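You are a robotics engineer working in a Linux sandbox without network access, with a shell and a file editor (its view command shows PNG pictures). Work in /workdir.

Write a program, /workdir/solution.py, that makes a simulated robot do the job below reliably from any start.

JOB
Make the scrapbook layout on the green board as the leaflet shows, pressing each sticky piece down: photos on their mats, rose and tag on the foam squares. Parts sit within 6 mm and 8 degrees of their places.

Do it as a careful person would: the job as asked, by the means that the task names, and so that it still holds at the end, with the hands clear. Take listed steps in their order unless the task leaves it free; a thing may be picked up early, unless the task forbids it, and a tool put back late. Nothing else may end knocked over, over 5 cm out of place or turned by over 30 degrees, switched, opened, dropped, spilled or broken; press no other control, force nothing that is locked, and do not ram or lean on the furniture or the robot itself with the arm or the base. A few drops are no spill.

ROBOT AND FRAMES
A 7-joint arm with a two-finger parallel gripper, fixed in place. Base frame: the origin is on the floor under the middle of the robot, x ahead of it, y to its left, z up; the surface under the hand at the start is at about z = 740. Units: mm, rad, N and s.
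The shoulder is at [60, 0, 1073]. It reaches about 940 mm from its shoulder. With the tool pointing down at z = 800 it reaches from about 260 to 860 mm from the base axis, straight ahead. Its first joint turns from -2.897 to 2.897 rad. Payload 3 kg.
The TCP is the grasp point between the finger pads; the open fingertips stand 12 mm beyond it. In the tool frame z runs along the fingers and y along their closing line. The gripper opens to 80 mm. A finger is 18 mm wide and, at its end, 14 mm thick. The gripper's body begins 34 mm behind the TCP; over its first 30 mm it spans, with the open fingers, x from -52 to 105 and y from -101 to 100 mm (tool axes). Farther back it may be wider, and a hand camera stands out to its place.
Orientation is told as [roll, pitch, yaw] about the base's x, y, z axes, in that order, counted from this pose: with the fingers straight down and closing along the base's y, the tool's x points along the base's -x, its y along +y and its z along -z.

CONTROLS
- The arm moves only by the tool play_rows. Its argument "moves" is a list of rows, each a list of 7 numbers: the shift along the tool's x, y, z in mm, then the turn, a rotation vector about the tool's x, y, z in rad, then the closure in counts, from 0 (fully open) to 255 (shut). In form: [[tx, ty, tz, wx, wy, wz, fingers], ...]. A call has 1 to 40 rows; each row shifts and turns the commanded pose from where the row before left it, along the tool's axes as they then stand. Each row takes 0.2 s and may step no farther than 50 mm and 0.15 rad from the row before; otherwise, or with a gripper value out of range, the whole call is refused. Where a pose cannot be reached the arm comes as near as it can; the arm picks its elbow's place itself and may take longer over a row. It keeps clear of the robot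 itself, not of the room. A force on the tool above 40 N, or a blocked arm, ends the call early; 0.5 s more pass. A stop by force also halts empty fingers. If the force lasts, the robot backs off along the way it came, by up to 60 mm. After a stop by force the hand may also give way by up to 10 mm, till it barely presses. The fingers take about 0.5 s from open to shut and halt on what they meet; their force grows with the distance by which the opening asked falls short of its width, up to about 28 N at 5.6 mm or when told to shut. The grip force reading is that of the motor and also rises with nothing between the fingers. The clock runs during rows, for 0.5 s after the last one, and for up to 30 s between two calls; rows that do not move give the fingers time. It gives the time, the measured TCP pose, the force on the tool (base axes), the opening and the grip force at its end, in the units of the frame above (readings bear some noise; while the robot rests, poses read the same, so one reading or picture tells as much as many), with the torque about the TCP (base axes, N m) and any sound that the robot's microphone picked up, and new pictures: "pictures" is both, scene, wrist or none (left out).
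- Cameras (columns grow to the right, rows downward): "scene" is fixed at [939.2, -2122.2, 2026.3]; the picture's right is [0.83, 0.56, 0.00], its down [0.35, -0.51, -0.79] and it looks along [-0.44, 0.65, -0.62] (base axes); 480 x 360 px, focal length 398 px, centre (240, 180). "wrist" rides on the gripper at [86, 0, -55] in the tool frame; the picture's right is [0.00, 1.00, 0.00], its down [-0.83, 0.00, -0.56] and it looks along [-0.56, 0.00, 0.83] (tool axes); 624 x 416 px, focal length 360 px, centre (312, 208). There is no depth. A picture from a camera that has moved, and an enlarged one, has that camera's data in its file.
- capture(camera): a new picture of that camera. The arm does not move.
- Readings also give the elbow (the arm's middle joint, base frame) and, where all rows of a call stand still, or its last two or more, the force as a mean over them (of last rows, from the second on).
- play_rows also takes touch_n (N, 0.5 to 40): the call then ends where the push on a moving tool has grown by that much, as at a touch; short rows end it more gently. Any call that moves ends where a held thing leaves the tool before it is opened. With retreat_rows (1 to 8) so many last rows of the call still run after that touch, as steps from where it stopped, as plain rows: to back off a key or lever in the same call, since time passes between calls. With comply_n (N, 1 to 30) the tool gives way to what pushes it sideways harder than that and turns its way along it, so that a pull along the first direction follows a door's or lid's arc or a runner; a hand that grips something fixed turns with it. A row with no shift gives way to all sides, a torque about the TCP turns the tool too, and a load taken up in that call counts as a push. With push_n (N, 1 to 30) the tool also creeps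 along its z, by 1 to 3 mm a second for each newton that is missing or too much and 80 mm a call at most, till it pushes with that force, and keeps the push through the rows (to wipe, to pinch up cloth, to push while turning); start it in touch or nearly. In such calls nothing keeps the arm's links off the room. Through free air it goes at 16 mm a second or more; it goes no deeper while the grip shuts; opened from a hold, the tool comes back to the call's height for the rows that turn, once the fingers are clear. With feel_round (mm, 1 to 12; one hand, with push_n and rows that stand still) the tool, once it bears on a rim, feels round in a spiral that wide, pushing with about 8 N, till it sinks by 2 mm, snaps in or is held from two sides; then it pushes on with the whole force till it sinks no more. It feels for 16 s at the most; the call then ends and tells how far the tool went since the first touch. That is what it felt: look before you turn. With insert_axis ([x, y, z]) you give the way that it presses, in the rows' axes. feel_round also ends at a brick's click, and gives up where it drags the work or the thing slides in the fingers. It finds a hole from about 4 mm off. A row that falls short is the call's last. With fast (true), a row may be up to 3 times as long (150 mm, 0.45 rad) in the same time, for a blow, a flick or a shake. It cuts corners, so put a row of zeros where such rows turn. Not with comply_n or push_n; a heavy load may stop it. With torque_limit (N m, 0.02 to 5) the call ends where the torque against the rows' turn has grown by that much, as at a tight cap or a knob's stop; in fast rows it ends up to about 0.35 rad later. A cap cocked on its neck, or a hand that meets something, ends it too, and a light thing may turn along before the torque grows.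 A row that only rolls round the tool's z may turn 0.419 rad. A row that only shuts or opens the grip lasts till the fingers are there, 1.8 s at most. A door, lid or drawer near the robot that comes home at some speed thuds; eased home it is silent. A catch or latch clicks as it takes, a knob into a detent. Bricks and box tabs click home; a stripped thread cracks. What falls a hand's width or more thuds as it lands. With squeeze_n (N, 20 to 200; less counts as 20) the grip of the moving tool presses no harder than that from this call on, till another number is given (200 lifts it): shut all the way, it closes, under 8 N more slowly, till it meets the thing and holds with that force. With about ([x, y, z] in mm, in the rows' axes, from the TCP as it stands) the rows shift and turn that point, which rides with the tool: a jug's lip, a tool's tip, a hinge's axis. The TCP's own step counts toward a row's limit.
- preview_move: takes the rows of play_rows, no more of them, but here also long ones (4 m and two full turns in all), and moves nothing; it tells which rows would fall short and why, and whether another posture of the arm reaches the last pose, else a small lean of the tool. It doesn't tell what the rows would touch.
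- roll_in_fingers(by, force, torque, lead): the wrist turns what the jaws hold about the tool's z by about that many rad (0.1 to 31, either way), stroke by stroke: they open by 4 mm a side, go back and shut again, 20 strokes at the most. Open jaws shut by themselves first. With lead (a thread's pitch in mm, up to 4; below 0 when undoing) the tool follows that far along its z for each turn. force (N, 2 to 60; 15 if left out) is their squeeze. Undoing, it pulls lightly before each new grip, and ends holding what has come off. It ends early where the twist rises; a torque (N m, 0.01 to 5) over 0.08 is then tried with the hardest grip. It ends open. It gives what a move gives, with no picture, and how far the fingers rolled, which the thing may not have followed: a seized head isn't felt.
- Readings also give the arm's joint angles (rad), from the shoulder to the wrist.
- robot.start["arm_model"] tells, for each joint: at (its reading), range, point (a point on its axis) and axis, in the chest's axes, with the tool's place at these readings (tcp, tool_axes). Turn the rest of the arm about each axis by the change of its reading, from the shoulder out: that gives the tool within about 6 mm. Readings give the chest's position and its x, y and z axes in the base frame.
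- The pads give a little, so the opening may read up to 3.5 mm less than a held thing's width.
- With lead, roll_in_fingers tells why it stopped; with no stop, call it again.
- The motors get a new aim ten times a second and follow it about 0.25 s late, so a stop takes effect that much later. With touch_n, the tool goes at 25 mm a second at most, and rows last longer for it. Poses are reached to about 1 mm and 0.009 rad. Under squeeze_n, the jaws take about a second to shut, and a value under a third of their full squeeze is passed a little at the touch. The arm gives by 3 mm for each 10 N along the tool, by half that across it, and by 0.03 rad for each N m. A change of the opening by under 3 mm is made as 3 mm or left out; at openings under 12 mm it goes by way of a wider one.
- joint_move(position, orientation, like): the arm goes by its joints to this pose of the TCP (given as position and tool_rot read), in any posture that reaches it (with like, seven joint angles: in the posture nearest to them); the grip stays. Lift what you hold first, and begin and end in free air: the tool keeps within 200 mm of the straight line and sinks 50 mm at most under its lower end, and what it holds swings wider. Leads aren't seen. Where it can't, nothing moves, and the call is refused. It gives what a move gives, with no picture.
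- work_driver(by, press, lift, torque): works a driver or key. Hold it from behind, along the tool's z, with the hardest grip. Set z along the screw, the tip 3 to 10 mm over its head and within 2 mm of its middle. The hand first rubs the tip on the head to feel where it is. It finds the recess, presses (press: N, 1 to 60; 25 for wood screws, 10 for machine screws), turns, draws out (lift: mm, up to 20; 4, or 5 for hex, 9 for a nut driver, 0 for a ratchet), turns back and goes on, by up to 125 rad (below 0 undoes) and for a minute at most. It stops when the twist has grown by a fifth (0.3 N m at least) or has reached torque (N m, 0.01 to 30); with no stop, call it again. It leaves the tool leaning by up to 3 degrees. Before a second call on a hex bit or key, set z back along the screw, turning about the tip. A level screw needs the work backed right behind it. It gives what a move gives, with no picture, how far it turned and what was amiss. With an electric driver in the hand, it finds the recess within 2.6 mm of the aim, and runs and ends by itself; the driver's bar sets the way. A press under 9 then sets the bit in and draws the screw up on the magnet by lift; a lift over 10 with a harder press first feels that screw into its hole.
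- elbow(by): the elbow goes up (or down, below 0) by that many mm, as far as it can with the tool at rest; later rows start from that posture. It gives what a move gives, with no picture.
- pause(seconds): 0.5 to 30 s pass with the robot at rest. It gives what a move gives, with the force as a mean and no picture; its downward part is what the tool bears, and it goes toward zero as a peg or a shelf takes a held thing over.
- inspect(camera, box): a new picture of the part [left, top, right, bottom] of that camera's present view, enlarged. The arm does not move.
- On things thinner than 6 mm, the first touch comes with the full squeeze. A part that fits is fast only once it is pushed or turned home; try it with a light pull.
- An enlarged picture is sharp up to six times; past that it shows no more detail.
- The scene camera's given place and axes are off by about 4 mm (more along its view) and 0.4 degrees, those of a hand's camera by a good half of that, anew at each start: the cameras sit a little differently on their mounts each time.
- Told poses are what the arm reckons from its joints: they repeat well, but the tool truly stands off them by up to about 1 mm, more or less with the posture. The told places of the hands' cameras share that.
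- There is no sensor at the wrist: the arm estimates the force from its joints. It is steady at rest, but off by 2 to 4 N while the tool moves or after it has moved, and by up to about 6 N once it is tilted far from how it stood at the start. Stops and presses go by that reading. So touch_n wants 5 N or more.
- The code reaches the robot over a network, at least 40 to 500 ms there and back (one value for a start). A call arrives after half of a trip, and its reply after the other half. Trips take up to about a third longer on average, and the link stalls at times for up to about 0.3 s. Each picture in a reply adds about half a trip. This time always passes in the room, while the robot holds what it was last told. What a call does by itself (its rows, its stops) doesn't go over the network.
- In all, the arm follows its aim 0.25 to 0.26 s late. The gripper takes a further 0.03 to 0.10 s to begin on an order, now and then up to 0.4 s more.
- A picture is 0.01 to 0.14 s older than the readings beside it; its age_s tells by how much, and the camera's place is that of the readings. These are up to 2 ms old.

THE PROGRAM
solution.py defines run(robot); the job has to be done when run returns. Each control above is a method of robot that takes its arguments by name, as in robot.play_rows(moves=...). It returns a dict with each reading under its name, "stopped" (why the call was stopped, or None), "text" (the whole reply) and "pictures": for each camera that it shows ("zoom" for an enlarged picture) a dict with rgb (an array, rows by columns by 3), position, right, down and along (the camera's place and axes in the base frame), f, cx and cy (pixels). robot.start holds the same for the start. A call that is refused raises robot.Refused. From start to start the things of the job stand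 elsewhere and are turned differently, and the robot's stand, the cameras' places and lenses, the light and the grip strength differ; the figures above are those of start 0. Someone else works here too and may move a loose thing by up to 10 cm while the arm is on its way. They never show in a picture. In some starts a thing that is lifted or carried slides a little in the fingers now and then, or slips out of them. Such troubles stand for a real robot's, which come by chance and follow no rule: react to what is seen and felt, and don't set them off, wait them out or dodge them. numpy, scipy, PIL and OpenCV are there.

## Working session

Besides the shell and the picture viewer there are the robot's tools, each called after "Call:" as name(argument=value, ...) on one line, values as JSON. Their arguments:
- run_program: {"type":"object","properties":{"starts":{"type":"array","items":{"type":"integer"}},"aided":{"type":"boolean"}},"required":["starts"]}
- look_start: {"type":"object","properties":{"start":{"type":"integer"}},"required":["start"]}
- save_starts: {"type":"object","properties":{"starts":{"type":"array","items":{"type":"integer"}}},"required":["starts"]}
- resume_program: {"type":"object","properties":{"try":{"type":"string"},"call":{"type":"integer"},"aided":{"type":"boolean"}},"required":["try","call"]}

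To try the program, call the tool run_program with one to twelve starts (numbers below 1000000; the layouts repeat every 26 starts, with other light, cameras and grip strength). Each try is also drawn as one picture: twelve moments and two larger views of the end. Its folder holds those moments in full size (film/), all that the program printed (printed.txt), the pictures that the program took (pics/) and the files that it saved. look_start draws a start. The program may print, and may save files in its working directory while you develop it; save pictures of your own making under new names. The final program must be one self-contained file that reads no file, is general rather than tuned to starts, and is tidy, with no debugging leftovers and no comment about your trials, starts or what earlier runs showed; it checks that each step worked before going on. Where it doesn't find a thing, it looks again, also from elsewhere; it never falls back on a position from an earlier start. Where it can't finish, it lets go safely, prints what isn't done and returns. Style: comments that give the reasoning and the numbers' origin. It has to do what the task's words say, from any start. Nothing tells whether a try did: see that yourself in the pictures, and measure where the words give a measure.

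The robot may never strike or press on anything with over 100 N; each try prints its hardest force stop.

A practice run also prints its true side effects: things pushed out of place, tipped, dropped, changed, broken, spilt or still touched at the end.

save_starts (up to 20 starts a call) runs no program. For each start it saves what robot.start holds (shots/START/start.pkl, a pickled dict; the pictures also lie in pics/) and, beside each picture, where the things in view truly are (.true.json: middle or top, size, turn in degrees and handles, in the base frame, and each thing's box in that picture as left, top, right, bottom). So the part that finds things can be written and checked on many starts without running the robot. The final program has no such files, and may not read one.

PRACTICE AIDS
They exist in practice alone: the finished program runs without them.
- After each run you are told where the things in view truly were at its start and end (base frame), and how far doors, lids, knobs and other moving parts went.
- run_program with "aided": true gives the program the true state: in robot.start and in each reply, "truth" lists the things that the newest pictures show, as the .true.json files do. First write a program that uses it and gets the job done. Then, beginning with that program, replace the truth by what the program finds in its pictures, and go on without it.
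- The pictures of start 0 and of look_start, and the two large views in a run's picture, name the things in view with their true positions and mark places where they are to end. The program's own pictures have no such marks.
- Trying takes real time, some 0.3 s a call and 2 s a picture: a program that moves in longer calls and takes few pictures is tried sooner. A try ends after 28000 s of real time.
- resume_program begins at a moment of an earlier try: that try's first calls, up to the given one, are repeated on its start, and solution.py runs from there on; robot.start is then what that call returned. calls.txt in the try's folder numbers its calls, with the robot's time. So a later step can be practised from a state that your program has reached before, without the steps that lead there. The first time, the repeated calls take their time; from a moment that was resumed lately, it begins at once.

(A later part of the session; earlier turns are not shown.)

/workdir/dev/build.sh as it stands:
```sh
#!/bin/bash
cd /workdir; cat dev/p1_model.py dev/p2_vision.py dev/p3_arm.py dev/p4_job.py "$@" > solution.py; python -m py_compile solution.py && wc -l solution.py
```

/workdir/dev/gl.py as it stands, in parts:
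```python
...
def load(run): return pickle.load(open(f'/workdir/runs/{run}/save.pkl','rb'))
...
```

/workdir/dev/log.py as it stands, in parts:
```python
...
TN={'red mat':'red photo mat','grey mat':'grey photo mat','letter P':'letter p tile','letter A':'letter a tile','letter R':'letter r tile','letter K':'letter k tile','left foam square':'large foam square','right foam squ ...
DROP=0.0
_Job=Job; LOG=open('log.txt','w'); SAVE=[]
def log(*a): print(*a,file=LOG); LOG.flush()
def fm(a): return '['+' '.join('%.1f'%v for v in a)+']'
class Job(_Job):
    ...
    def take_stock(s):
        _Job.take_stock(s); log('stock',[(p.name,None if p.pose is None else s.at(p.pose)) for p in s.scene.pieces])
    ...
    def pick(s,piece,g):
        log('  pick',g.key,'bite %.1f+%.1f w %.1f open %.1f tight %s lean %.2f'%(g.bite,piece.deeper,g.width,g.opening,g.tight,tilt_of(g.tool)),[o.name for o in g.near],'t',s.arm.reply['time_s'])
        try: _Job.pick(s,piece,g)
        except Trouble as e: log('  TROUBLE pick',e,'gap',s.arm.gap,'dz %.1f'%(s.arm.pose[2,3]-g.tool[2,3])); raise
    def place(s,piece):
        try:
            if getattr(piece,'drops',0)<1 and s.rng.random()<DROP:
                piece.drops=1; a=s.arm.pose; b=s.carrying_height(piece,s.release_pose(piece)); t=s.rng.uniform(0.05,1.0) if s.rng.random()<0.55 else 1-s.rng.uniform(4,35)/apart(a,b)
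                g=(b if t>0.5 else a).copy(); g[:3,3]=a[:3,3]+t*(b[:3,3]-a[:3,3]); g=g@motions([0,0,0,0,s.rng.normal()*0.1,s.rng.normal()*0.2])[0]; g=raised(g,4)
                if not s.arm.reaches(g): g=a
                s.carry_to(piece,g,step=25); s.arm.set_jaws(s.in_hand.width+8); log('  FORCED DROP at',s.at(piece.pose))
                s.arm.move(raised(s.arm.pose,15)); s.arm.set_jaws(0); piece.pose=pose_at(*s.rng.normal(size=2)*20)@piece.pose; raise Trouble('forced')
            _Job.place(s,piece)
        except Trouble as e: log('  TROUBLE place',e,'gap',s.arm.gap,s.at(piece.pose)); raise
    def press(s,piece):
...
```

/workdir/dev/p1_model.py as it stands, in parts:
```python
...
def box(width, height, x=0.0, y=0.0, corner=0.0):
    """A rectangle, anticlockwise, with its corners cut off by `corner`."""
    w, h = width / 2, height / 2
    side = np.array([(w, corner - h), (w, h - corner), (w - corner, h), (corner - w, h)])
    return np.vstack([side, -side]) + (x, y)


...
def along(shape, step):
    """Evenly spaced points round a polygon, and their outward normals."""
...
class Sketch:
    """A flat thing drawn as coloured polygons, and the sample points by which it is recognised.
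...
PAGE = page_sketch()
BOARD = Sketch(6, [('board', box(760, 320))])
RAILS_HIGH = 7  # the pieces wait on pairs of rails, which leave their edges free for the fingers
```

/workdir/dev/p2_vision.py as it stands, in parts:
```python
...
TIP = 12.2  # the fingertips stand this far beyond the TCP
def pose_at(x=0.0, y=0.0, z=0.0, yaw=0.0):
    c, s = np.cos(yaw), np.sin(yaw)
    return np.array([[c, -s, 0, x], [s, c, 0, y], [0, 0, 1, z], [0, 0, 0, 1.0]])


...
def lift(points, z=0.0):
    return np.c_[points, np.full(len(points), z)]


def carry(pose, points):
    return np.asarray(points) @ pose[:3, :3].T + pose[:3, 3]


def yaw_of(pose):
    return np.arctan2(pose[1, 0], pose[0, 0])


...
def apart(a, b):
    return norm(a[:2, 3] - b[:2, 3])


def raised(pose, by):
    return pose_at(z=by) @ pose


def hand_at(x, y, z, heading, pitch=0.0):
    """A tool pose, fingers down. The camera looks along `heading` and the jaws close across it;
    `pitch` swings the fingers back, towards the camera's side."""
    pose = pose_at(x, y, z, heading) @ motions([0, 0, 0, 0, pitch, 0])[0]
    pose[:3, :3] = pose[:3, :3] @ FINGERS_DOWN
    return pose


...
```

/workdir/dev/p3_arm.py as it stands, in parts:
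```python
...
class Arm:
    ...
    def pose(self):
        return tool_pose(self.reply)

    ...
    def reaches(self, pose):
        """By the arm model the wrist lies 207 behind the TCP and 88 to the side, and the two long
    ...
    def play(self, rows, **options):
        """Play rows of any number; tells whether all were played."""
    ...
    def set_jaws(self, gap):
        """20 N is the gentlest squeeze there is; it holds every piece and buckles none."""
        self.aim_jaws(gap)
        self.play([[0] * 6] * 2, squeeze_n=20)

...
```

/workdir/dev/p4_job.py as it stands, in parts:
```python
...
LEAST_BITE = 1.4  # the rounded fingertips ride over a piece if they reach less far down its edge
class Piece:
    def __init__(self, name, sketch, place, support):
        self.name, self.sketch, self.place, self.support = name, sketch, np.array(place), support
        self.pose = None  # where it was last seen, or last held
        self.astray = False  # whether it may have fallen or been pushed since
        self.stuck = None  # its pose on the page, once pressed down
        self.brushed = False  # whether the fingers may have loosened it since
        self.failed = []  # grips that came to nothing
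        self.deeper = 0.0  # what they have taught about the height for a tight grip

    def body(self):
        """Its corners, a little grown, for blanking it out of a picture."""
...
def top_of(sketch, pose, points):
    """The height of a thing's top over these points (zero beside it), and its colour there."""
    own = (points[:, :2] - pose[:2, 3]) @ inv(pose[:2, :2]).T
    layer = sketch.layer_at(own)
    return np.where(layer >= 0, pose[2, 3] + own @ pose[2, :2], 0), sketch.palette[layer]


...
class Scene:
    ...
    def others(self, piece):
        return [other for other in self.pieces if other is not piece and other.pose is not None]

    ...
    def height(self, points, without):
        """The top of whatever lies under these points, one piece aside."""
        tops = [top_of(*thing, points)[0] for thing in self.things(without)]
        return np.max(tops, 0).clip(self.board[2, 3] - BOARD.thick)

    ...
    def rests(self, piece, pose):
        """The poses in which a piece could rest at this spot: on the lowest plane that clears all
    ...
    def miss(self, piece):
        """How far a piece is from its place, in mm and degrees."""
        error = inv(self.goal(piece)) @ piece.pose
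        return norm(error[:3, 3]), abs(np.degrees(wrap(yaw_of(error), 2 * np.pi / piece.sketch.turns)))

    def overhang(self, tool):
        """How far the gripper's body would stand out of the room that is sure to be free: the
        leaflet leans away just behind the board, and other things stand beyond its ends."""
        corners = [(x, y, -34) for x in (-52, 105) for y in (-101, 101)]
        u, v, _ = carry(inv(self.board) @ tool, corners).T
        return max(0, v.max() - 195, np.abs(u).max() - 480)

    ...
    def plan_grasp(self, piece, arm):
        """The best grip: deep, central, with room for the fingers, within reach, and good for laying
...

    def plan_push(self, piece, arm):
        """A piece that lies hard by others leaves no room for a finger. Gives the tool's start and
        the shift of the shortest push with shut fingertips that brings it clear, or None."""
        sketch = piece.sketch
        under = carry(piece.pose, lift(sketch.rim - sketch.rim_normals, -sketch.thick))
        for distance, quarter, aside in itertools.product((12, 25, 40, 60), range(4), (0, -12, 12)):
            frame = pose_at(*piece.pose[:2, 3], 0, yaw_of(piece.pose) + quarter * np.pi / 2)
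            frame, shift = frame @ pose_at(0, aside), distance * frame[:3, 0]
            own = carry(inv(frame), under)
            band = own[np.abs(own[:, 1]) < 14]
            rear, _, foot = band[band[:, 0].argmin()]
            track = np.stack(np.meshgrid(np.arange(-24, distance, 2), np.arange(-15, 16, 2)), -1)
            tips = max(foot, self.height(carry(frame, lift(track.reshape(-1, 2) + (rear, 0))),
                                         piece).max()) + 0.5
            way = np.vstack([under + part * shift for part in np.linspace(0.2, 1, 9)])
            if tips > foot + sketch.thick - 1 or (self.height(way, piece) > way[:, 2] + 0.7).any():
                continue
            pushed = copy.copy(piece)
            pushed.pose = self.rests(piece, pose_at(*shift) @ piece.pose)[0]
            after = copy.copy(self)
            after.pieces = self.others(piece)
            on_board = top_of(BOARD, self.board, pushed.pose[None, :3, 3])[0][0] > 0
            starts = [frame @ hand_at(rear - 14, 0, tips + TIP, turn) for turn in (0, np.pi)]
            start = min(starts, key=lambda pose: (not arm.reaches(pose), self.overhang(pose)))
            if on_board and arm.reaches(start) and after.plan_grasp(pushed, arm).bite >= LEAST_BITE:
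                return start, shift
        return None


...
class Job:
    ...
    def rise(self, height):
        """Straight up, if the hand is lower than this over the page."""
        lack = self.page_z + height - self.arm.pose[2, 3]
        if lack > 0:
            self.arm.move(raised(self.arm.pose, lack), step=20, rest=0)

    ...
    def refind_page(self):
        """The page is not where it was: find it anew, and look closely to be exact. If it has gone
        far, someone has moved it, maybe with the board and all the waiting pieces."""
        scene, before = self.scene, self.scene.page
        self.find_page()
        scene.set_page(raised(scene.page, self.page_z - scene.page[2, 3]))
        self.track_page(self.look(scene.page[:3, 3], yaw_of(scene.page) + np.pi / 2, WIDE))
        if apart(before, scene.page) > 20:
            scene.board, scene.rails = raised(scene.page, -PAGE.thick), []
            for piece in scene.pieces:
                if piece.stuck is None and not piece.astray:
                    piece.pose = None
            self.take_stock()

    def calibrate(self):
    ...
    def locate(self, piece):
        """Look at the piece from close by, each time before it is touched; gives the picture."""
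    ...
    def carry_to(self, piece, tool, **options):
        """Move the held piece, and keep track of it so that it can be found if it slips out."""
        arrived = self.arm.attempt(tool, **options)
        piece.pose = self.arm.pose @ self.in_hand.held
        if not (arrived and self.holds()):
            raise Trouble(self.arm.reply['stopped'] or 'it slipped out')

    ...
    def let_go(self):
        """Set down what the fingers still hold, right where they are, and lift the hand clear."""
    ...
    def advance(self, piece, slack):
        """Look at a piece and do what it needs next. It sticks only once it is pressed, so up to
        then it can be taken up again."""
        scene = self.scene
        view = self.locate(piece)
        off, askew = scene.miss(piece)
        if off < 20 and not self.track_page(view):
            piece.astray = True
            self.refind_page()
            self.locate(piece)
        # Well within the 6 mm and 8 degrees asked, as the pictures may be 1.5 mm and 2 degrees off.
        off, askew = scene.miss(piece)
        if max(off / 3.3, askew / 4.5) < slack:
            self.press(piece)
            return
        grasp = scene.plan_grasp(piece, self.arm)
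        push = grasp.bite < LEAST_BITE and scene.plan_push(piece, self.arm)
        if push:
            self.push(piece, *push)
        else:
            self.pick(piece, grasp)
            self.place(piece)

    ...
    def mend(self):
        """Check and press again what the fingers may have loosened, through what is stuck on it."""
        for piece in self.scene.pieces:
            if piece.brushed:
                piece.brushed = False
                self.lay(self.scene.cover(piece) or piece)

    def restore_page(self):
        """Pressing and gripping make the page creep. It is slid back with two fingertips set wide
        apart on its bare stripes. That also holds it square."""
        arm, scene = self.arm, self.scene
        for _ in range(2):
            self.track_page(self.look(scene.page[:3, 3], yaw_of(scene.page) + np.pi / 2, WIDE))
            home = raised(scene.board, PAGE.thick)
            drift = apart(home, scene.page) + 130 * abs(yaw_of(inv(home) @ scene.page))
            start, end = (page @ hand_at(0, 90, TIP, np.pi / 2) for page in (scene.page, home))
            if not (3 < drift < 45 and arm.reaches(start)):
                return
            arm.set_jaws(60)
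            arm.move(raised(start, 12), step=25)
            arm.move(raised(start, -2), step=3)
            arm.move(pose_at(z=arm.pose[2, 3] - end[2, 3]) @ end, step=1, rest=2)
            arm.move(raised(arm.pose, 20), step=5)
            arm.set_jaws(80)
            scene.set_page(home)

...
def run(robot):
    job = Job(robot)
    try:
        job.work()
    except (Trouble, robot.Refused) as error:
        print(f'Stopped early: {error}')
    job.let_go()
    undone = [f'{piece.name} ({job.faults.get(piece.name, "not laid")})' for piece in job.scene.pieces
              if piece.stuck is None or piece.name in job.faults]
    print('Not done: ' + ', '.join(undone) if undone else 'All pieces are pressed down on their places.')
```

```bash
cd /workdir && awk '/^(red mat|grey mat|azalea|left foam)/{p=1} /^(lake|leaf|right foam)/{p=0} p' runs/026_start424/log.txt | cut -c1-170; grep -h "    F " runs/026_*/log.txt | awk '{gsub(/[\[\]]/,""); print $4, $8}' | sort -n | awk '{a[NR]=$1; b[NR]=$2} END{print "F min/med/max",a[1],a[int(NR/2)],a[NR]}'; grep -h "    F " runs/026_*/log.txt | awk '{gsub(/[\[\]]/,""); print $8}' | sort -n | awk '{a[NR]=$1} END{print "high min/med/max",a[1],a[3],a[int(NR/2)],a[NR-2],a[NR]}'
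```

```text
red mat
  see red mat True q 0.88 c 0.93 e 0.83 s 1.00 [-323.8 -14.4 9.0 -0.1] err [1.3 -0.5 -0.5] yaw -0.0 tilt 0/0 v [7]
  pick (1, 0) bite 4.0+0.0 w 58.0 open 70.0 tight False lean 0.00 [] t 44.4
  TROUBLE place stopped in row 11: the held thing left the tool; the commanded pose is now the measured one gap 10.0 [-79.0 -53.3 25.7 0.1]
  HUNT red mat
    page True e 0.65 s 0.29 [-0.8 -0.0 1.5 0.0] err [-0.7 -0.9 -0.8] yaw 0.1 tilt 0/0
  see red mat False q 0.49 c 0.64 e 0.38 s 2.00 [-91.3 -47.6 2.5 0.3] err [26.9 -0.6 -1.0] yaw 0.3 tilt 1/0 v [10, 11]
    page True e 0.67 s 0.21 [-0.3 0.5 1.5 0.2] err [-0.2 -0.4 -0.8] yaw 0.2 tilt 0/0
  see red mat True q 0.81 c 0.83 e 0.79 s 2.00 [-117.3 -48.0 3.5 179.8] err [0.8 -1.0 0.0] yaw -0.1 tilt 0/0 v [15, 16]
  pick (3, 0) bite 1.7+0.0 w 58.0 open 70.0 tight True lean 0.00 [] t 73.6
    grip e 0.85 gap 57.0 slid [1.5 0.3 0.0 -0.2 0.0] err [-0.6 -0.7 -1.0] yaw -0.3 tilt 0/0 v 18
    page True e 0.88 s 0.14 [0.3 0.1 1.5 0.0] err [0.4 -0.8 -0.8] yaw 0.1 tilt 0/0
  see red mat True q 0.84 c 0.89 e 0.80 s 1.00 [96.3 -82.0 3.5 -179.5] err [0.5 -0.8 0.0] yaw 0.5 tilt 0/0 v [20]
    page True e 0.67 s 0.44 [0.2 0.3 1.5 -0.1] err [0.3 -0.6 -0.8] yaw -0.0 tilt 0/0
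  press miss [2.2 0.5] t 95.6
    F [2.1 -1.0 15.1] d [0.4 1.5 -0.1]
grey mat
  see grey mat True q 0.88 c 0.84 e 0.92 s 1.00 [-330.0 89.6 9.0 0.1] err [0.0 -1.6 -0.5] yaw 0.1 tilt 0/0 v [22]
  pick (0, 0) bite 4.0+0.0 w 58.0 open 70.0 tight False lean 0.00 [] t 108.0
  TROUBLE place stopped in row 8: the held thing left the tool; the commanded pose is now the measured one gap 27.3 [-162.2 22.0 24.4 0.2]
  HUNT grey mat
    page True e 0.94 s 0.06 [-0.1 0.2 1.5 -0.1] err [-0.0 -0.7 -0.8] yaw -0.0 tilt 0/0
  see grey mat False q 0.15 c 0.14 e 0.15 s 2.00 [-174.5 20.4 10.1 -14.1] err [44.4 -23.7 -1.3] yaw -3.0 tilt 11/1 v [25, 26]
    page True e 0.91 s 0.02 [-0.1 0.2 1.5 -0.1] err [0.0 -0.6 -0.8] yaw -0.1 tilt 0/0
  see grey mat True q 0.86 c 0.86 e 0.86 s 2.00 [-218.5 43.0 10.8 168.8] err [0.5 -1.0 -0.7] yaw -0.1 tilt 1/1 v [30, 31]
  pick (2, -12) bite 4.0+0.0 w 58.0 open 70.0 tight False lean 0.02 [] t 140.3
    grip e 0.77 gap 57.0 slid [0.3 -0.8 -0.0 1.0 0.0] err [0.6 -0.6 -0.9] yaw 0.9 tilt 0/2 v 33
    page True e 0.79 s 0.14 [0.1 0.1 1.5 -0.1] err [0.2 -0.8 -0.8] yaw -0.0 tilt 0/0
  see grey mat True q 0.74 c 0.83 e 0.66 s 1.00 [5.9 -45.5 3.5 179.2] err [1.1 -1.4 0.0] yaw 0.3 tilt 0/0 v [35]
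    page True e 0.67 s 0.43 [-0.1 0.3 1.5 0.0] err [-0.0 -0.5 -0.8] yaw 0.1 tilt 0/0
  press miss [1.3 0.8] t 159.5
    F [1.5 -2.4 14.6] d [-0.8 0.5 0.1]
azalea photo
  see azalea photo True q 0.65 c 0.47 e 0.91 s 1.00 [-220.2 93.6 9.0 -13.0] err [0.8 -0.4 -0.5] yaw 0.0 tilt 0/0 v [43]
  HUNT azalea photo
    page True e 0.96 s 0.03 [-0.2 0.4 1.5 -0.0] err [-0.1 -1.5 -0.8] yaw 0.0 tilt 0/0
  see azalea photo True q 0.66 c 0.49 e 0.89 s 1.94 [-220.3 93.8 9.0 -13.3] err [0.7 -0.3 -0.5] yaw -0.3 tilt 0/0 v [46, 47]
  pick (0, -12) bite 4.0+0.0 w 50.0 open 62.0 tight False lean 0.00 [] t 207.9
    grip e 0.80 gap 49.1 slid [1.0 -1.3 0.0 0.0 0.0] err [1.4 -1.5 -0.6] yaw -0.5 tilt 0/0 v 49
    page True e 0.73 s 0.12 [0.1 0.4 1.5 -0.1] err [0.2 -1.5 -0.8] yaw -0.1 tilt 0/0
  see azalea photo True q 0.63 c 0.47 e 0.85 s 1.00 [5.4 -44.1 5.5 0.4] err [0.5 -1.0 0.0] yaw 0.5 tilt 0/0 v [51]
    page True e 0.66 s 0.40 [0.1 0.7 1.5 0.1] err [0.2 -1.2 -0.8] yaw 0.1 tilt 0/0
  press miss [0.7 0.4] t 226.9
    F [1.3 0.5 12.7] d [-0.4 0.6 -0.2]
left foam square
  see left foam square False q 0.18 c 0.39 e 0.51 s 1.00 [-220.3 -7.0 12.0 -0.3] err [21.8 -2.1 2.0] yaw 5.7 tilt 0/13 v [83]
  HUNT left foam square
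    page True e 0.83 s 0.10 [-1.5 1.9 1.5 0.4] err [-0.4 0.0 -0.8] yaw 0.5 tilt 0/0
  see left foam square True q 0.56 c 0.72 e 0.85 s 2.00 [-241.5 -5.5 7.5 -5.9] err [0.8 -0.6 -2.4] yaw 0.1 tilt 5/13 v [86, 87]
  pick (1, 0) bite 4.5+0.0 w 38.0 open 50.0 tight False lean 0.00 [] t 375.7
    grip e 0.21 gap 28.9 slid [0.0 -0.0 0.0 0.0 0.0] err [6.1 0.1 -2.1] yaw -0.6 tilt 1/5 v 89
    page True e 0.83 s 0.13 [-1.1 1.8 1.5 0.3] err [-0.0 -0.1 -0.8] yaw 0.3 tilt 0/0
  see left foam square True q 0.65 c 0.88 e 0.62 s 1.00 [-55.1 -14.2 6.5 0.9] err [1.0 -0.2 -0.5] yaw -0.1 tilt 0/0 v [91]
    page True e 0.91 s 0.20 [-0.6 1.7 1.5 0.2] err [0.5 -0.2 -0.8] yaw 0.3 tilt 0/0
  pick (1, -6) bite 2.7+0.0 w 38.0 open 50.0 tight True lean 0.00 ['leaf sprig'] t 393.8
    ALONG False [('leaf sprig', 'err [0.8 -4.6 0.0] yaw 0.8 tilt 0/0')] v 93
    grip e 0.31 gap 28.4 slid [0.0 0.0 0.0 0.0 0.0] err [-1.0 -0.6 -0.8] yaw -0.6 tilt 0/0 v 95
    page True e 0.80 s 0.09 [-0.5 4.5 1.5 -0.2] err [0.6 -1.4 -0.8] yaw -0.1 tilt 0/0
  see left foam square True q 0.71 c 0.90 e 0.70 s 1.00 [-48.8 -10.9 6.5 -0.1] err [1.3 -0.9 -0.5] yaw -0.1 tilt 0/0 v [97]
    page True e 0.91 s 0.18 [-0.4 5.0 1.5 -0.1] err [0.7 -0.9 -0.8] yaw -0.0 tilt 0/0
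  press miss [1.7 0.0] t 410.7
    F [3.9 -2.6 14.8] d [-0.6 1.9 0.3]
F min/med/max 6.6 11.2 19.8
high min/med/max -0.9 -0.8 -0.3 0.2 0.3
```

```bash
cd /workdir && awk '$2>150 && $2<222' runs/025_start203/calls.txt | tr '\n' ';' | sed 's/ s play_rows//g'; echo; head -30 dev/tilt.py; cat dev/gl.py
```

```text
81 152.6;82 153.0 s capture;83 154.7;84 156.5;85 158.2;86 159.7;87 164.1;88 165.4;89 166.7;90 169.6;91 171.2;92 172.9;93 174.1;94 174.4 s capture;95 178.1;96 178.4 s capture;97 182.6;98 184.1;99 186.0;100 187.3;101 188.6;102 189.8;103 191.1;104 192.5;105 193.8;106 195.0;107 196.2;108 197.5;109 198.9;110 200.6;111 202.2;112 203.5;113 203.9 s capture;114 206.0;115 207.3;116 209.6;117 211.0;118 212.3;119 212.7 s capture;120 216.3;121 216.7 s capture;122 220.9;


def mkarm(robot):
    arm=Arm.__new__(Arm); arm.robot,arm.reply,arm.closure=robot,robot.play_rows(moves=[[0]*7]),0
    arm.shoulder=np.array([60,0,1073.]); arm.twist_range=np.array([-2.077,3.648]); return arm
def run(robot):
    T={}
    def tr(n):
        T.update({t['name']:t for t in robot.capture(camera='wrist')['truth']}); return np.array([T[k]['centre'][:2]+[T[k]['yaw']] for k in(n,'facing page')])
    arm=mkarm(robot); arm.set_jaws(0)
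    def shove(n,ang,e,z):
        a=tr(n); f=pose_at(*a[0,:2],0,np.radians(a[1,2]+ang)); h=min((yaw_of(f),yaw_of(f)+np.pi),key=lambda x:abs(wrap(x-np.radians(a[1,2]+135))))
        at=lambda d,up=0: hand_at(*carry(f,(e+9+d,0,0))[:2],z+TIP+up,h)
        arm.move(at(4,50)); arm.move(at(4,6),step=20); arm.ease(at(4)); arm.move(at(-7),step=0.7); arm.move(at(4),step=2); arm.move(at(4,50),step=20); b=tr(n)
        print(n,ang,(b-a).astype(int).tolist())
    shove('journaling tag',0,22,752.6); shove('journaling tag',180,22,752.6); shove('journaling tag',-90,35,752.6); shove('chipboard rose',180,34,752.6)
    shove('letter k tile',90,21,748.6); shove('letter r tile',90,21,748.6); shove('lake photo',-90,25,749.9)
import sys,pickle,importlib.util,os
import numpy as np,cv2
src=''.join(open('/workdir/dev/'+f).read() for f in('p1_model.py','p2_vision.py','p3_arm.py','p4_job.py'))
exec(compile(src,'sol','exec'),globals())
TN={'red mat':'red photo mat','grey mat':'grey photo mat','letter P':'letter p tile','letter A':'letter a tile','letter R':'letter r tile','letter K':'letter k tile','left foam square':'large foam square','right foam square':'large foam square','tag':'journaling tag','rose':'chipboard rose'}
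def load(run): return pickle.load(open(f'/workdir/runs/{run}/save.pkl','rb'))
def rgb_of(e): return cv2.imdecode(e['reply']['pic']['png'],1)
def view_of(e):
    r=dict(e['reply']); p=dict(r['pic']); p['rgb']=rgb_of(e); r['pictures']={'wrist':p}
    v=View(r,e['tint'],e['mount']); v.truth=r.get('truth',[]); v.rgb=p['rgb']; v.gap=r['finger_gap']; return v
def scene_of(st):
    s=Scene(); s.page,s.board=st['page'],st['board']
    s.rails=[(Sketch(RAILS_HIGH,[('kraft',box(*z))]),p) for z,p in st['rails']]
    for p,(a,b) in zip(s.pieces,st['pieces']): p.pose,p.stuck=a,b
    return s
def truth_pose(v,name,near,sk):
    c=[t for t in v.truth if t['name']==TN.get(name,name) and 'yaw' in t]
    if not c: return None,None
    t=min(c,key=lambda t:norm(near[:3,3]-t['centre']))
    return raised(pose_at(*t['centre'],np.radians(t['yaw'])),sk.thick/2),t
def draw(v,sk,poses,size=330,centre=None,half=None):
    px=v.pixels(carry(poses[0][0],lift(sk.outline))); c=px.mean(0) if centre is None else centre; h=half or max(np.ptp(px,axis=0))*0.85
    k=size/(2*h); M=np.array([[k,0,-(c[0]-h)*k],[0,k,-(c[1]-h)*k]])
    im=cv2.warpAffine(v.rgb,M,(size,size),flags=cv2.INTER_CUBIC)
    for p,col in poses:
        if p is None: continue
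        q=v.pixels(carry(p,lift(sk.outline)))*k+M[:,2]
        cv2.polylines(im,[np.round(q*16).astype(np.int32)],True,col,1,cv2.LINE_AA,4)
    return im
def sheet(ims,name,cols=4):
    while len(ims)%cols: ims.append(np.zeros_like(ims[0]))
    cv2.imwrite(name,np.vstack([np.hstack(ims[i:i+cols]) for i in range(0,len(ims),cols)])[...,::-1])
```

```bash
cd /workdir && cat > dev/res.py <<'E'

# ---- resume helper: state from a saved run ----
def restored(robot,run,k):
    S=pickle.load(open(f'/workdir/runs/{run}/save.pkl','rb')); i=[n for n,e in enumerate(S) if e['kind']=='hunt'][k]; st=S[i]['state']
    v=[e for e in S[:i] if e['kind']=='view'][-1]
    import types
    fake=types.SimpleNamespace(start={**robot.start,'chest position':[0,0,1073.],'arm_model':{'point':[[60,0,0]],'range':[[0,0]]*6+[[-3.648,2.077]]}})
    j=Job(fake); j.robot=j.arm.robot=robot; j.tint,j.mount_error=v['tint'],v['mount']; s=j.scene
    s.page,s.board=st['page'],st['board']; j.page_z=s.page[2,3]
    s.rails=[(Sketch(RAILS_HIGH,[('kraft',box(*z))]),p) for z,p in st['rails']]
    for p,(a,b) in zip(s.pieces,st['pieces']): p.pose,p.stuck=a,b; p.drops=1
    j.arm.play([[0]*6]); p=next(p for p in s.pieces if p.name==S[i]['piece']); p.astray=True
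    return j,p
def tr(j,names):
    T={t['name']:t for t in j.truth}; B=inv(j.scene.board)
    return {n[:6]:fm([*carry(B,T[n]['centre']),T[n]['yaw']]) for n in names if n in T}
E
python - <<'E'
p='/workdir/dev/p4_job.py'; s=open(p).read()
a=s.index('    def plan_push(self, piece, arm):'); b=s.index('\n\n# -----',a)
s=s[:a]+'''    def plan_push(self, piece, arm, frame, distance):
        """The tool's start and shift for sliding a piece along the x of `frame` with the shut
        fingertips (28 wide), or None if they or the piece would meet anything."""
        sketch, shift = piece.sketch, distance * frame[:3, 0]
        under = carry(piece.pose, lift(sketch.rim - sketch.rim_normals, -sketch.thick))
        own = carry(inv(frame), under)
        band = own[np.abs(own[:, 1]) < 14]
        rear, _, foot = band[band[:, 0].argmin()]
        track = np.stack(np.meshgrid(np.arange(-24, distance, 2), np.arange(-15, 16, 2)), -1)
        track = carry(frame, lift(track.reshape(-1, 2) + (rear, 0)))
        tips = max(foot, self.height(track, piece).max()) + 0.5
        way = np.vstack([under + part * shift for part in np.linspace(0.2, 1, 9)])
        starts = [frame @ hand_at(rear - 14, 0, tips + TIP, turn) for turn in (0, np.pi)]
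        start = min(starts, key=lambda pose: (not arm.reaches(pose), self.overhang(pose)))
        free = tips < foot + sketch.thick - 1 and (self.height(way, piece) < way[:, 2] + 0.7).all()
        return (start, shift) if free and arm.reaches(start) else None

    def push_clear(self, piece, arm):
        """A piece that lies hard by others leaves no room for a finger. Gives the shortest push
        that makes room, or None."""
        after, pushed = copy.copy(self), copy.copy(piece)
        after.pieces = self.others(piece)
        for distance, quarter, aside in itertools.product((12, 25, 40, 60), range(4), (0, -12, 12)):
            frame = pose_at(*piece.pose[:2, 3], 0, yaw_of(piece.pose) + quarter * np.pi / 2)
            push = self.plan_push(piece, arm, frame @ pose_at(0, aside), distance)
            if push:
                pushed.pose = self.rests(piece, pose_at(*push[1]) @ piece.pose)[0]
                on_board = top_of(BOARD, self.board, pushed.pose[None, :3, 3])[0][0] > 0
                if on_board and after.plan_grasp(pushed, arm).bite >= LEAST_BITE:
                    return push
        return None

    def push_home(self, piece, arm):
        """A grip on a photo that lies on its mat can stick the two together, so it is slid home
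        instead. The flat fingertips also square it up, by about a degree for each mm."""
        goal = self.goal(piece)
        off, askew = self.miss(piece)
        if piece.support is None or abs(piece.pose[2, 3] - goal[2, 3]) > 0.7 or off > 30 or askew > 25:
            return None
        frames = [pose_at(*piece.pose[:2, 3], 0, yaw_of(goal) + k * np.pi / 2) for k in range(4)]
        way, frame = max((((inv(f) @ goal)[0, 3], f) for f in frames), key=lambda option: option[0])
        return self.plan_push(piece, arm, frame, max(way, askew if askew > 3 else 0))
'''+s[b:]
s=s.replace('''        push = grasp.bite < LEAST_BITE and scene.plan_push(piece, self.arm)
''','''        push = (grasp.tight and scene.push_home(piece, self.arm)
                or grasp.bite < LEAST_BITE and scene.push_clear(piece, self.arm))
''')
open(p,'w').write(s)
E
cat > dev/x1.py <<'E'

def run(robot):
    j,p=restored(robot,'025_start203',1); N=['red photo mat','lake photo','facing page']
    for i in range(5):
        try: j.advance(p,1)
        except Trouble as e: print('T',e); p.astray=True; j.let_go()
        print(tr(j,N))
        if p.stuck is not None: break
    pickle.dump(SAVE,open('save.pkl','wb'))
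E
dev/build.sh dev/log.py dev/res.py dev/x1.py
```

```text
1400 solution.py
```

Call:
resume_program(try="025_start203", call=92, aided=true)

```text
start 203: the program ran to its end; ended at 215 s after 20 calls; force stops 0; side effects: none; picture: runs/027_start203/film.png
truly, at the start (base frame, mm): grey photo mat middle [570.0, 480.0, 754.0], turned -90.0 degrees; azalea photo middle [570.0, 375.0, 754.0], turned -90.0 degrees; red photo mat middle [465.0, 475.0, 754.0], turned -90.0 degrees; lake photo middle [370.0, 475.0, 754.0], turned -90.0 degrees; large foam square middle [365.0, -65.0, 755.0], turned -90.0 degrees; journaling tag middle [390.0, -175.0, 754.0], turned -90.0 degrees; leaf sprig middle [460.0, -90.0, 754.0], turned -90.0 degrees; letter p tile middle [595.0, -185.0, 754.0], turned -90.0 degrees; letter a tile middle [595.0, -50.0, 754.0], turned -90.0 degrees; letter r tile middle [505.0, -185.0, 754.0], turned -90.0 degrees; letter k tile middle [595.0, -118.0, 754.0], turned -90.0 degrees; facing page middle [480.0, 150.0, 747.0], turned -90.0 degrees; green project board middle [480.0, 150.0, 746.0], turned -90.0 degrees
truly, at the end (base frame, mm): grey photo mat middle [436.0, 146.0, 748.0], turned -90.0 degrees; red photo mat middle [399.0, 57.0, 748.0], turned -90.0 degrees; lake photo middle [399.0, 57.0, 750.0], turned -89.0 degrees; journaling tag middle [390.0, -175.0, 754.0], turned -90.0 degrees; facing page middle [480.0, 150.0, 747.0], turned -90.0 degrees; green project board middle [480.0, 150.0, 746.0], turned -90.0 degrees; scrapbook layout leaflet middle [787.0, 273.0, 873.0], turned -83.0 degrees
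{'red ph': '[93.0 -81.1 1.6 -90.0]', 'lake p': '[84.0 -81.1 3.6 -85.0]', 'facing': '[0.1 -0.0 0.6 -90.0]'}
{'red ph': '[93.0 -81.1 1.6 -90.0]', 'lake p': '[93.0 -81.1 3.6 -89.0]', 'facing': '[0.1 -0.0 0.6 -90.0]'}
```

```bash
cd /workdir; cat > dev/x1.py <<'E'

def run(robot):
    j,p=restored(robot,'025_start203',2); N=['red photo mat','lake photo','facing page']; s=j.scene
    for i in range(10):
        try:
            j.locate(p); a=tr(j,N); p.failed=[]; p.deeper=0
            if i%5: j.press(p); p.stuck=None
            else: print('no press')
            j.arm.set_jaws(80); j.rise(40)
            g=s.plan_grasp(p,j.arm); j.pick(p,g); r='alone'
            j.carry_to(p,raised(g.tool,1),step=5)
        except Trouble as e: r=str(e)[:28]
        print(r,a['red ph'],a['lake p'],a['facing'],'| up',[v.split()[2] for v in tr(j,N).values()])
        p.astray=True; j.let_go()
    pickle.dump(SAVE,open('save.pkl','wb'))
E
dev/build.sh dev/log.py dev/res.py dev/x1.py
```

```text
1406 solution.py
```

Call:
resume_program(try="025_start203", call=117, aided=true)

```text
start 203: the program ran to its end; ended at 588 s after 216 calls; force stops 0; side effects: none; picture: runs/028_start203/film.png
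truly, at the start (base frame, mm): grey photo mat middle [570.0, 480.0, 754.0], turned -90.0 degrees; azalea photo middle [570.0, 375.0, 754.0], turned -90.0 degrees; red photo mat middle [465.0, 475.0, 754.0], turned -90.0 degrees; lake photo middle [370.0, 475.0, 754.0], turned -90.0 degrees; large foam square middle [365.0, -65.0, 755.0], turned -90.0 degrees; journaling tag middle [390.0, -175.0, 754.0], turned -90.0 degrees; leaf sprig middle [460.0, -90.0, 754.0], turned -90.0 degrees; letter p tile middle [595.0, -185.0, 754.0], turned -90.0 degrees; letter a tile middle [595.0, -50.0, 754.0], turned -90.0 degrees; letter r tile middle [505.0, -185.0, 754.0], turned -90.0 degrees; letter k tile middle [595.0, -118.0, 754.0], turned -90.0 degrees; facing page middle [480.0, 150.0, 747.0], turned -90.0 degrees; green project board middle [480.0, 150.0, 746.0], turned -90.0 degrees
truly, at the end (base frame, mm): grey photo mat middle [448.0, 150.0, 748.0], turned -89.0 degrees; red photo mat middle [412.0, 61.0, 748.0], turned -88.0 degrees; lake photo middle [416.0, 70.0, 750.0], turned -82.0 degrees; journaling tag middle [390.0, -175.0, 754.0], turned -90.0 degrees; green project board middle [480.0, 150.0, 746.0], turned -90.0 degrees; facing page middle [492.0, 155.0, 747.0], turned -89.0 degrees; scrapbook layout leaflet middle [787.0, 273.0, 873.0], turned -83.0 degrees
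no press
the piece under it came alon [93.0 -81.1 1.6 -90.0] [85.0 -81.1 3.6 -85.0] [0.1 -0.0 0.6 -90.0] | up ['21.6', '23.6', '0.6']
the fingers did not keep hol [93.0 -81.1 1.6 -89.0] [85.0 -81.1 3.6 -84.0] [0.1 -0.0 0.6 -90.0] | up ['1.6', '3.6', '0.6']
the piece under it came alon [93.0 -81.1 1.6 -89.0] [85.0 -82.1 3.6 -84.0] [0.1 -0.0 0.6 -90.0] | up ['22.6', '24.6', '0.6']
the fingers did not keep hol [92.0 -81.1 1.6 -89.0] [84.0 -81.1 3.6 -84.0] [0.1 -0.0 0.6 -90.0] | up ['1.6', '3.6', '0.6']
the fingers did not keep hol [92.0 -81.1 1.6 -89.0] [84.0 -77.1 3.6 -83.0] [0.1 -0.0 0.6 -90.0] | up ['1.6', '3.6', '0.6']
no press
the piece under it came alon [92.0 -77.1 1.6 -89.0] [83.0 -73.1 3.6 -83.0] [-1.9 3.0 0.6 -90.0] | up ['22.6', '24.6', '0.6']
the piece under it came alon [91.0 -77.1 1.6 -89.0] [82.0 -73.1 3.6 -83.0] [-1.9 3.0 0.6 -90.0] | up ['21.6', '23.6', '0.6']
the fingers did not keep hol [91.0 -77.1 1.6 -89.0] [83.0 -73.1 3.6 -83.0] [-1.9 4.0 0.6 -90.0] | up ['1.6', '3.6', '0.6']
the fingers did not keep hol [90.0 -69.1 1.6 -88.0] [81.0 -65.1 3.6 -82.0] [-4.9 10.0 0.6 -89.0] | up ['1.6', '3.6', '0.6']
the fingers did not keep hol [89.0 -64.1 1.6 -88.0] [80.0 -61.1 3.6 -82.0] [-5.8 14.0 0.6 -88.0] | up ['1.6', '3.6', '0.6']
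```

```bash
cd /workdir; python - <<'E'
p='/workdir/dev/p4_job.py'; s=open(p).read()
def rep(a,b):
    global s
    assert s.count(a)==1,a
    s=s.replace(a,b)
rep('''        self.deeper = 0.0  # what they have taught about the height for a tight grip
''','''        self.deeper = 0.0  # what they have taught about the height for a tight grip
        self.pushed_at = None  # its pose on the page before the last push
''')
rep('''        """The page is not where it was: find it anew, and look closely to be exact. If it has gone
        far, someone has moved it, maybe with the board and all the waiting pieces."""
        scene, before = self.scene, self.scene.page
''','''        """The page is not where it was: find it anew, and look closely to be exact."""
        scene = self.scene
''')
rep('''        if apart(before, scene.page) > 20:
            scene.board, scene.rails = raised(scene.page, -PAGE.thick), []
            for piece in scene.pieces:
                if piece.stuck is None and not piece.astray:
                    piece.pose = None
            self.take_stock()
''','')
rep('''        push = (grasp.tight and scene.push_home(piece, self.arm)
                or grasp.bite < LEAST_BITE and scene.push_clear(piece, self.arm))
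        if push:
            self.push(piece, *push)
''','''        # If the last push did not budge it, it sticks already and only dragged the page along.
        on_page, push = inv(scene.page) @ piece.pose, None
        if grasp.tight and (piece.pushed_at is None or apart(piece.pushed_at, on_page) > 1.5):
            push = scene.push_home(piece, self.arm)
            if not push and grasp.bite < LEAST_BITE:
                push = scene.push_clear(piece, self.arm)
        if push:
            piece.pushed_at = on_page
            self.push(piece, *push)
''')
rep("if not (3 < drift < 45 and arm.reaches(start)):","if drift < 3 or not arm.reaches(start):")
rep('''        for piece in self.scene.pieces:
            if piece.support and piece.support.stuck is None:
                self.faults[piece.name] = f'the {piece.support.name} is not down'
            else:
''','''        # What could not be laid in its turn gets a second chance, on a board that is emptier.
        for piece in 2 * self.scene.pieces:
            if piece.support and piece.support.stuck is None:
                self.faults[piece.name] = f'the {piece.support.name} is not down'
            elif piece.stuck is None:
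''')
rep('''    except (Trouble, robot.Refused) as error:
        print(f'Stopped early: {error}')''','''    except Exception as error:  # whatever it was, the hand still has to let go and report
        print(f'Stopped early: {error!r}')''')
open(p,'w').write(s)
E
python - <<'E'
p='/workdir/dev/log.py'; s=open(p).read()
s=s.replace("DROP=0.0","DROP=0.8")
s=s.replace("s.rng.random()<DROP:","s.rng.random()<(1 if DROP and 'photo' in piece.name else DROP):")
open(p,'w').write(s)
E
dev/build.sh dev/log.py
```

```text
1375 solution.py
```

Call:
run_program(starts=[507,508,509,510,511,512], aided=true)

```text
start 507: the program ran to its end; ended at 1092 s after 593 calls; force stops 0; side effects: none; picture: runs/029_start507/film.png
truly, at the start (base frame, mm): grey photo mat middle [620.0, 480.0, 754.0], turned -90.0 degrees; azalea photo middle [620.0, 375.0, 754.0], turned -90.0 degrees; red photo mat middle [515.0, 475.0, 754.0], turned -90.0 degrees; lake photo middle [420.0, 475.0, 754.0], turned -90.0 degrees; large foam square middle [515.0, 365.0, 755.0], turned -90.0 degrees; chipboard rose middle [425.0, 370.0, 754.0], turned -90.0 degrees; journaling tag middle [440.0, -175.0, 754.0], turned -90.0 degrees; leaf sprig middle [510.0, -90.0, 754.0], turned -90.0 degrees; facing page middle [530.0, 150.0, 747.0], turned -90.0 degrees; green project board middle [530.0, 150.0, 746.0], turned -90.0 degrees
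truly, at the end (base frame, mm): grey photo mat middle [488.0, 146.0, 748.0], turned -91.0 degrees; azalea photo middle [487.0, 146.0, 750.0], turned -90.0 degrees; red photo mat middle [450.0, 55.0, 748.0], turned -90.0 degrees; lake photo middle [450.0, 55.0, 750.0], turned -90.0 degrees; chipboard rose middle [517.0, 200.0, 753.0], turned -89.0 degrees; journaling tag middle [505.0, 56.0, 753.0], turned -90.0 degrees; leaf sprig middle [446.0, 213.0, 748.0], turned -91.0 degrees; letter p tile middle [572.0, 154.0, 749.0], turned -90.0 degrees; letter a tile middle [573.0, 109.0, 749.0], turned -90.0 degrees; letter r tile middle [574.0, 69.0, 749.0], turned -91.0 degrees; letter k tile middle [573.0, 26.0, 749.0], turned -91.0 degrees; facing page middle [531.0, 151.0, 747.0], turned -90.0 degrees; green project board middle [530.0, 150.0, 746.0], turned -90.0 degrees; scrapbook layout leaflet middle [835.0, 256.0, 873.0], turned -86.0 degrees
All pieces are pressed down on their places.

start 508: the program ran to its end; ended at 941 s after 686 calls; force stops 1, the hardest at 41 N; side effects: none; picture: runs/029_start508/film.png
truly, at the start (base frame, mm): grey photo mat middle [134.0, 742.0, 754.0], turned -45.0 degrees; azalea photo middle [209.0, 668.0, 754.0], turned -45.0 degrees; red photo mat middle [64.0, 665.0, 754.0], turned -45.0 degrees; large foam square middle [375.0, 212.0, 755.0], turned -45.0 degrees; journaling tag middle [470.0, 152.0, 754.0], turned -45.0 degrees; leaf sprig middle [460.0, 262.0, 754.0], turned -45.0 degrees; letter p tile middle [622.0, 290.0, 754.0], turned -45.0 degrees; letter a tile middle [527.0, 385.0, 754.0], turned -45.0 degrees; letter r tile middle [559.0, 226.0, 754.0], turned -45.0 degrees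; letter k tile middle [575.0, 337.0, 754.0], turned -45.0 degrees; facing page middle [304.0, 445.0, 747.0], turned -45.0 degrees; green project board middle [304.0, 445.0, 746.0], turned -45.0 degrees; scrapbook layout leaflet middle [568.0, 661.0, 873.0], turned -32.0 degrees
truly, at the end (base frame, mm): grey photo mat middle [277.0, 410.0, 748.0], turned -46.0 degrees; azalea photo middle [276.0, 409.0, 750.0], turned -45.0 degrees; red photo mat middle [314.0, 319.0, 748.0], turned -46.0 degrees; lake photo middle [314.0, 320.0, 750.0], turned -45.0 degrees; chipboard rose middle [259.0, 469.0, 753.0], turned -47.0 degrees; journaling tag middle [351.0, 359.0, 753.0], turned -46.0 degrees; leaf sprig middle [201.0, 429.0, 748.0], turned -47.0 degrees; letter p tile middle [331.0, 477.0, 749.0], turned -46.0 degrees; letter a tile middle [362.0, 447.0, 749.0], turned -46.0 degrees; letter r tile middle [392.0, 416.0, 749.0], turned -46.0 degrees; letter k tile middle [421.0, 385.0, 749.0], turned -45.0 degrees; facing page middle [305.0, 445.0, 747.0], turned -46.0 degrees; green project board middle [304.0, 445.0, 746.0], turned -45.0 degrees; scrapbook layout leaflet middle [568.0, 661.0, 873.0], turned -32.0 degrees
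All pieces are pressed down on their places.

start 509: the program ran to its end; ended at 994 s after 673 calls; force stops 0; side effects: none; picture: runs/029_start509/film.png
truly, at the start (base frame, mm): grey photo mat middle [134.0, 742.0, 754.0], turned -45.0 degrees; azalea photo middle [209.0, 668.0, 754.0], turned -45.0 degrees; red photo mat middle [64.0, 665.0, 754.0], turned -45.0 degrees; large foam square middle [375.0, 212.0, 755.0], turned -45.0 degrees; journaling tag middle [470.0, 152.0, 754.0], turned -45.0 degrees; leaf sprig middle [460.0, 262.0, 754.0], turned -45.0 degrees; letter p tile middle [622.0, 290.0, 754.0], turned -45.0 degrees; letter a tile middle [527.0, 385.0, 754.0], turned -45.0 degrees; letter r tile middle [559.0, 226.0, 754.0], turned -45.0 degrees; letter k tile middle [575.0, 337.0, 754.0], turned -45.0 degrees; facing page middle [304.0, 445.0, 747.0], turned -45.0 degrees; green project board middle [304.0, 445.0, 746.0], turned -45.0 degrees; scrapbook layout leaflet middle [453.0, 711.0, 873.0], turned -48.0 degrees
truly, at the end (base frame, mm): grey photo mat middle [281.0, 407.0, 748.0], turned -44.0 degrees; azalea photo middle [280.0, 409.0, 750.0], turned -44.0 degrees; red photo mat middle [320.0, 318.0, 748.0], turned -44.0 degrees; lake photo middle [320.0, 319.0, 750.0], turned -44.0 degrees; chipboard rose middle [262.0, 466.0, 754.0], turned -43.0 degrees; journaling tag middle [359.0, 357.0, 753.0], turned -44.0 degrees; leaf sprig middle [205.0, 424.0, 748.0], turned -45.0 degrees; letter p tile middle [336.0, 475.0, 749.0], turned -44.0 degrees; letter a tile middle [366.0, 446.0, 749.0], turned -45.0 degrees; letter r tile middle [397.0, 417.0, 749.0], turned -44.0 degrees; letter k tile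 middle [427.0, 386.0, 749.0], turned -44.0 degrees; facing page middle [309.0, 443.0, 747.0], turned -44.0 degrees; green project board middle [304.0, 445.0, 746.0], turned -45.0 degrees; scrapbook layout leaflet middle [453.0, 711.0, 873.0], turned -48.0 degrees
All pieces are pressed down on their places.

start 510: the program ran to its end; ended at 642 s after 447 calls; force stops 0; side effects: none; picture: runs/029_start510/film.png
truly, at the start (base frame, mm): red photo mat middle [170.0, 700.0, 754.0], turned -45.0 degrees; lake photo middle [103.0, 633.0, 754.0], turned -45.0 degrees; large foam square middle [481.0, 247.0, 755.0], turned -45.0 degrees; journaling tag middle [576.0, 187.0, 754.0], turned -45.0 degrees; leaf sprig middle [566.0, 297.0, 754.0], turned -45.0 degrees; letter p tile middle [728.0, 325.0, 754.0], turned -45.0 degrees; letter a tile middle [633.0, 421.0, 754.0], turned -45.0 degrees; letter r tile middle [665.0, 262.0, 754.0], turned -45.0 degrees; letter k tile middle [681.0, 373.0, 754.0], turned -45.0 degrees; facing page middle [410.0, 481.0, 747.0], turned -45.0 degrees; green project board middle [410.0, 481.0, 746.0], turned -45.0 degrees; scrapbook layout leaflet middle [663.0, 669.0, 873.0], turned -47.0 degrees
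truly, at the end (base frame, mm): grey photo mat middle [382.0, 447.0, 748.0], turned -46.0 degrees; azalea photo middle [381.0, 447.0, 750.0], turned -45.0 degrees; red photo mat middle [420.0, 356.0, 748.0], turned -45.0 degrees; lake photo middle [418.0, 357.0, 750.0], turned -45.0 degrees; chipboard rose middle [365.0, 506.0, 753.0], turned -45.0 degrees; journaling tag middle [460.0, 397.0, 753.0], turned -46.0 degrees; leaf sprig middle [307.0, 465.0, 748.0], turned -45.0 degrees; letter p tile middle [439.0, 514.0, 749.0], turned -44.0 degrees; letter a tile middle [468.0, 485.0, 749.0], turned -45.0 degrees; letter r tile middle [498.0, 455.0, 749.0], turned -45.0 degrees; letter k tile middle [529.0, 425.0, 749.0], turned -45.0 degrees; facing page middle [411.0, 482.0, 747.0], turned -45.0 degrees; green project board middle [410.0, 481.0, 746.0], turned -45.0 degrees; scrapbook layout leaflet middle [663.0, 669.0, 873.0], turned -47.0 degrees
All pieces are pressed down on their places.

start 511: the program ran to its end; ended at 983 s after 629 calls; force stops 0; side effects: none; picture: runs/029_start511/film.png
truly, at the start (base frame, mm): grey photo mat middle [240.0, 778.0, 754.0], turned -45.0 degrees; azalea photo middle [315.0, 704.0, 754.0], turned -45.0 degrees; red photo mat middle [170.0, 700.0, 754.0], turned -45.0 degrees; lake photo middle [103.0, 633.0, 754.0], turned -45.0 degrees; large foam square middle [481.0, 247.0, 755.0], turned -45.0 degrees; journaling tag middle [576.0, 187.0, 754.0], turned -45.0 degrees; leaf sprig middle [566.0, 297.0, 754.0], turned -45.0 degrees; letter p tile middle [728.0, 325.0, 754.0], turned -45.0 degrees; letter a tile middle [633.0, 421.0, 754.0], turned -45.0 degrees; letter r tile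 middle [665.0, 262.0, 754.0], turned -45.0 degrees; letter k tile middle [681.0, 373.0, 754.0], turned -45.0 degrees; facing page middle [410.0, 481.0, 747.0], turned -45.0 degrees; green project board middle [410.0, 481.0, 746.0], turned -45.0 degrees; scrapbook layout leaflet middle [674.0, 662.0, 873.0], turned -47.0 degrees
truly, at the end (base frame, mm): grey photo mat middle [383.0, 447.0, 748.0], turned -46.0 degrees; azalea photo middle [382.0, 446.0, 750.0], turned -45.0 degrees; red photo mat middle [419.0, 357.0, 748.0], turned -45.0 degrees; lake photo middle [420.0, 358.0, 750.0], turned -45.0 degrees; large foam square middle [372.0, 502.0, 752.0], turned 59.0 degrees; chipboard rose middle [363.0, 505.0, 755.0], turned -45.0 degrees; journaling tag middle [452.0, 389.0, 753.0], turned -45.0 degrees; leaf sprig middle [306.0, 465.0, 748.0], turned -46.0 degrees; letter p tile middle [438.0, 515.0, 749.0], turned -46.0 degrees; letter a tile middle [467.0, 484.0, 749.0], turned -45.0 degrees; letter r tile middle [498.0, 453.0, 749.0], turned -44.0 degrees; letter k tile middle [528.0, 423.0, 749.0], turned -45.0 degrees; facing page middle [411.0, 481.0, 747.0], turned -45.0 degrees; green project board middle [410.0, 481.0, 746.0], turned -45.0 degrees; scrapbook layout leaflet middle [674.0, 662.0, 873.0], turned -47.0 degrees
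All pieces are pressed down on their places.

start 512: the program ran to its end; ended at 1648 s after 918 calls; force stops 0; side effects: none; picture: runs/029_start512/film.png
truly, at the start (base frame, mm): grey photo mat middle [240.0, 778.0, 754.0], turned -45.0 degrees; azalea photo middle [315.0, 704.0, 754.0], turned -45.0 degrees; red photo mat middle [170.0, 700.0, 754.0], turned -45.0 degrees; lake photo middle [103.0, 633.0, 754.0], turned -45.0 degrees; large foam square middle [481.0, 247.0, 755.0], turned -45.0 degrees; journaling tag middle [576.0, 187.0, 754.0], turned -45.0 degrees; leaf sprig middle [566.0, 297.0, 754.0], turned -45.0 degrees; letter p tile middle [728.0, 325.0, 754.0], turned -45.0 degrees; letter a tile middle [633.0, 421.0, 754.0], turned -45.0 degrees; letter r tile middle [665.0, 262.0, 754.0], turned -45.0 degrees; letter k tile middle [681.0, 373.0, 754.0], turned -45.0 degrees; facing page middle [410.0, 481.0, 747.0], turned -45.0 degrees; green project board middle [410.0, 481.0, 746.0], turned -45.0 degrees
truly, at the end (base frame, mm): grey photo mat middle [393.0, 450.0, 748.0], turned -42.0 degrees; azalea photo middle [392.0, 450.0, 750.0], turned -42.0 degrees; red photo mat middle [434.0, 364.0, 748.0], turned -41.0 degrees; lake photo middle [432.0, 365.0, 750.0], turned -42.0 degrees; chipboard rose middle [370.0, 509.0, 753.0], turned -43.0 degrees; journaling tag middle [472.0, 406.0, 753.0], turned -42.0 degrees; leaf sprig middle [316.0, 463.0, 748.0], turned -42.0 degrees; letter p tile middle [442.0, 522.0, 749.0], turned -42.0 degrees; letter a tile middle [475.0, 494.0, 749.0], turned -40.0 degrees; letter r tile middle [507.0, 464.0, 749.0], turned -42.0 degrees; letter k tile middle [540.0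, 436.0, 749.0], turned -42.0 degrees; facing page middle [418.0, 487.0, 747.0], turned -41.0 degrees; green project board middle [405.0, 502.0, 746.0], turned -46.0 degrees; scrapbook layout leaflet middle [624.0, 706.0, 873.0], turned -37.0 degrees
All pieces are pressed down on their places.
```

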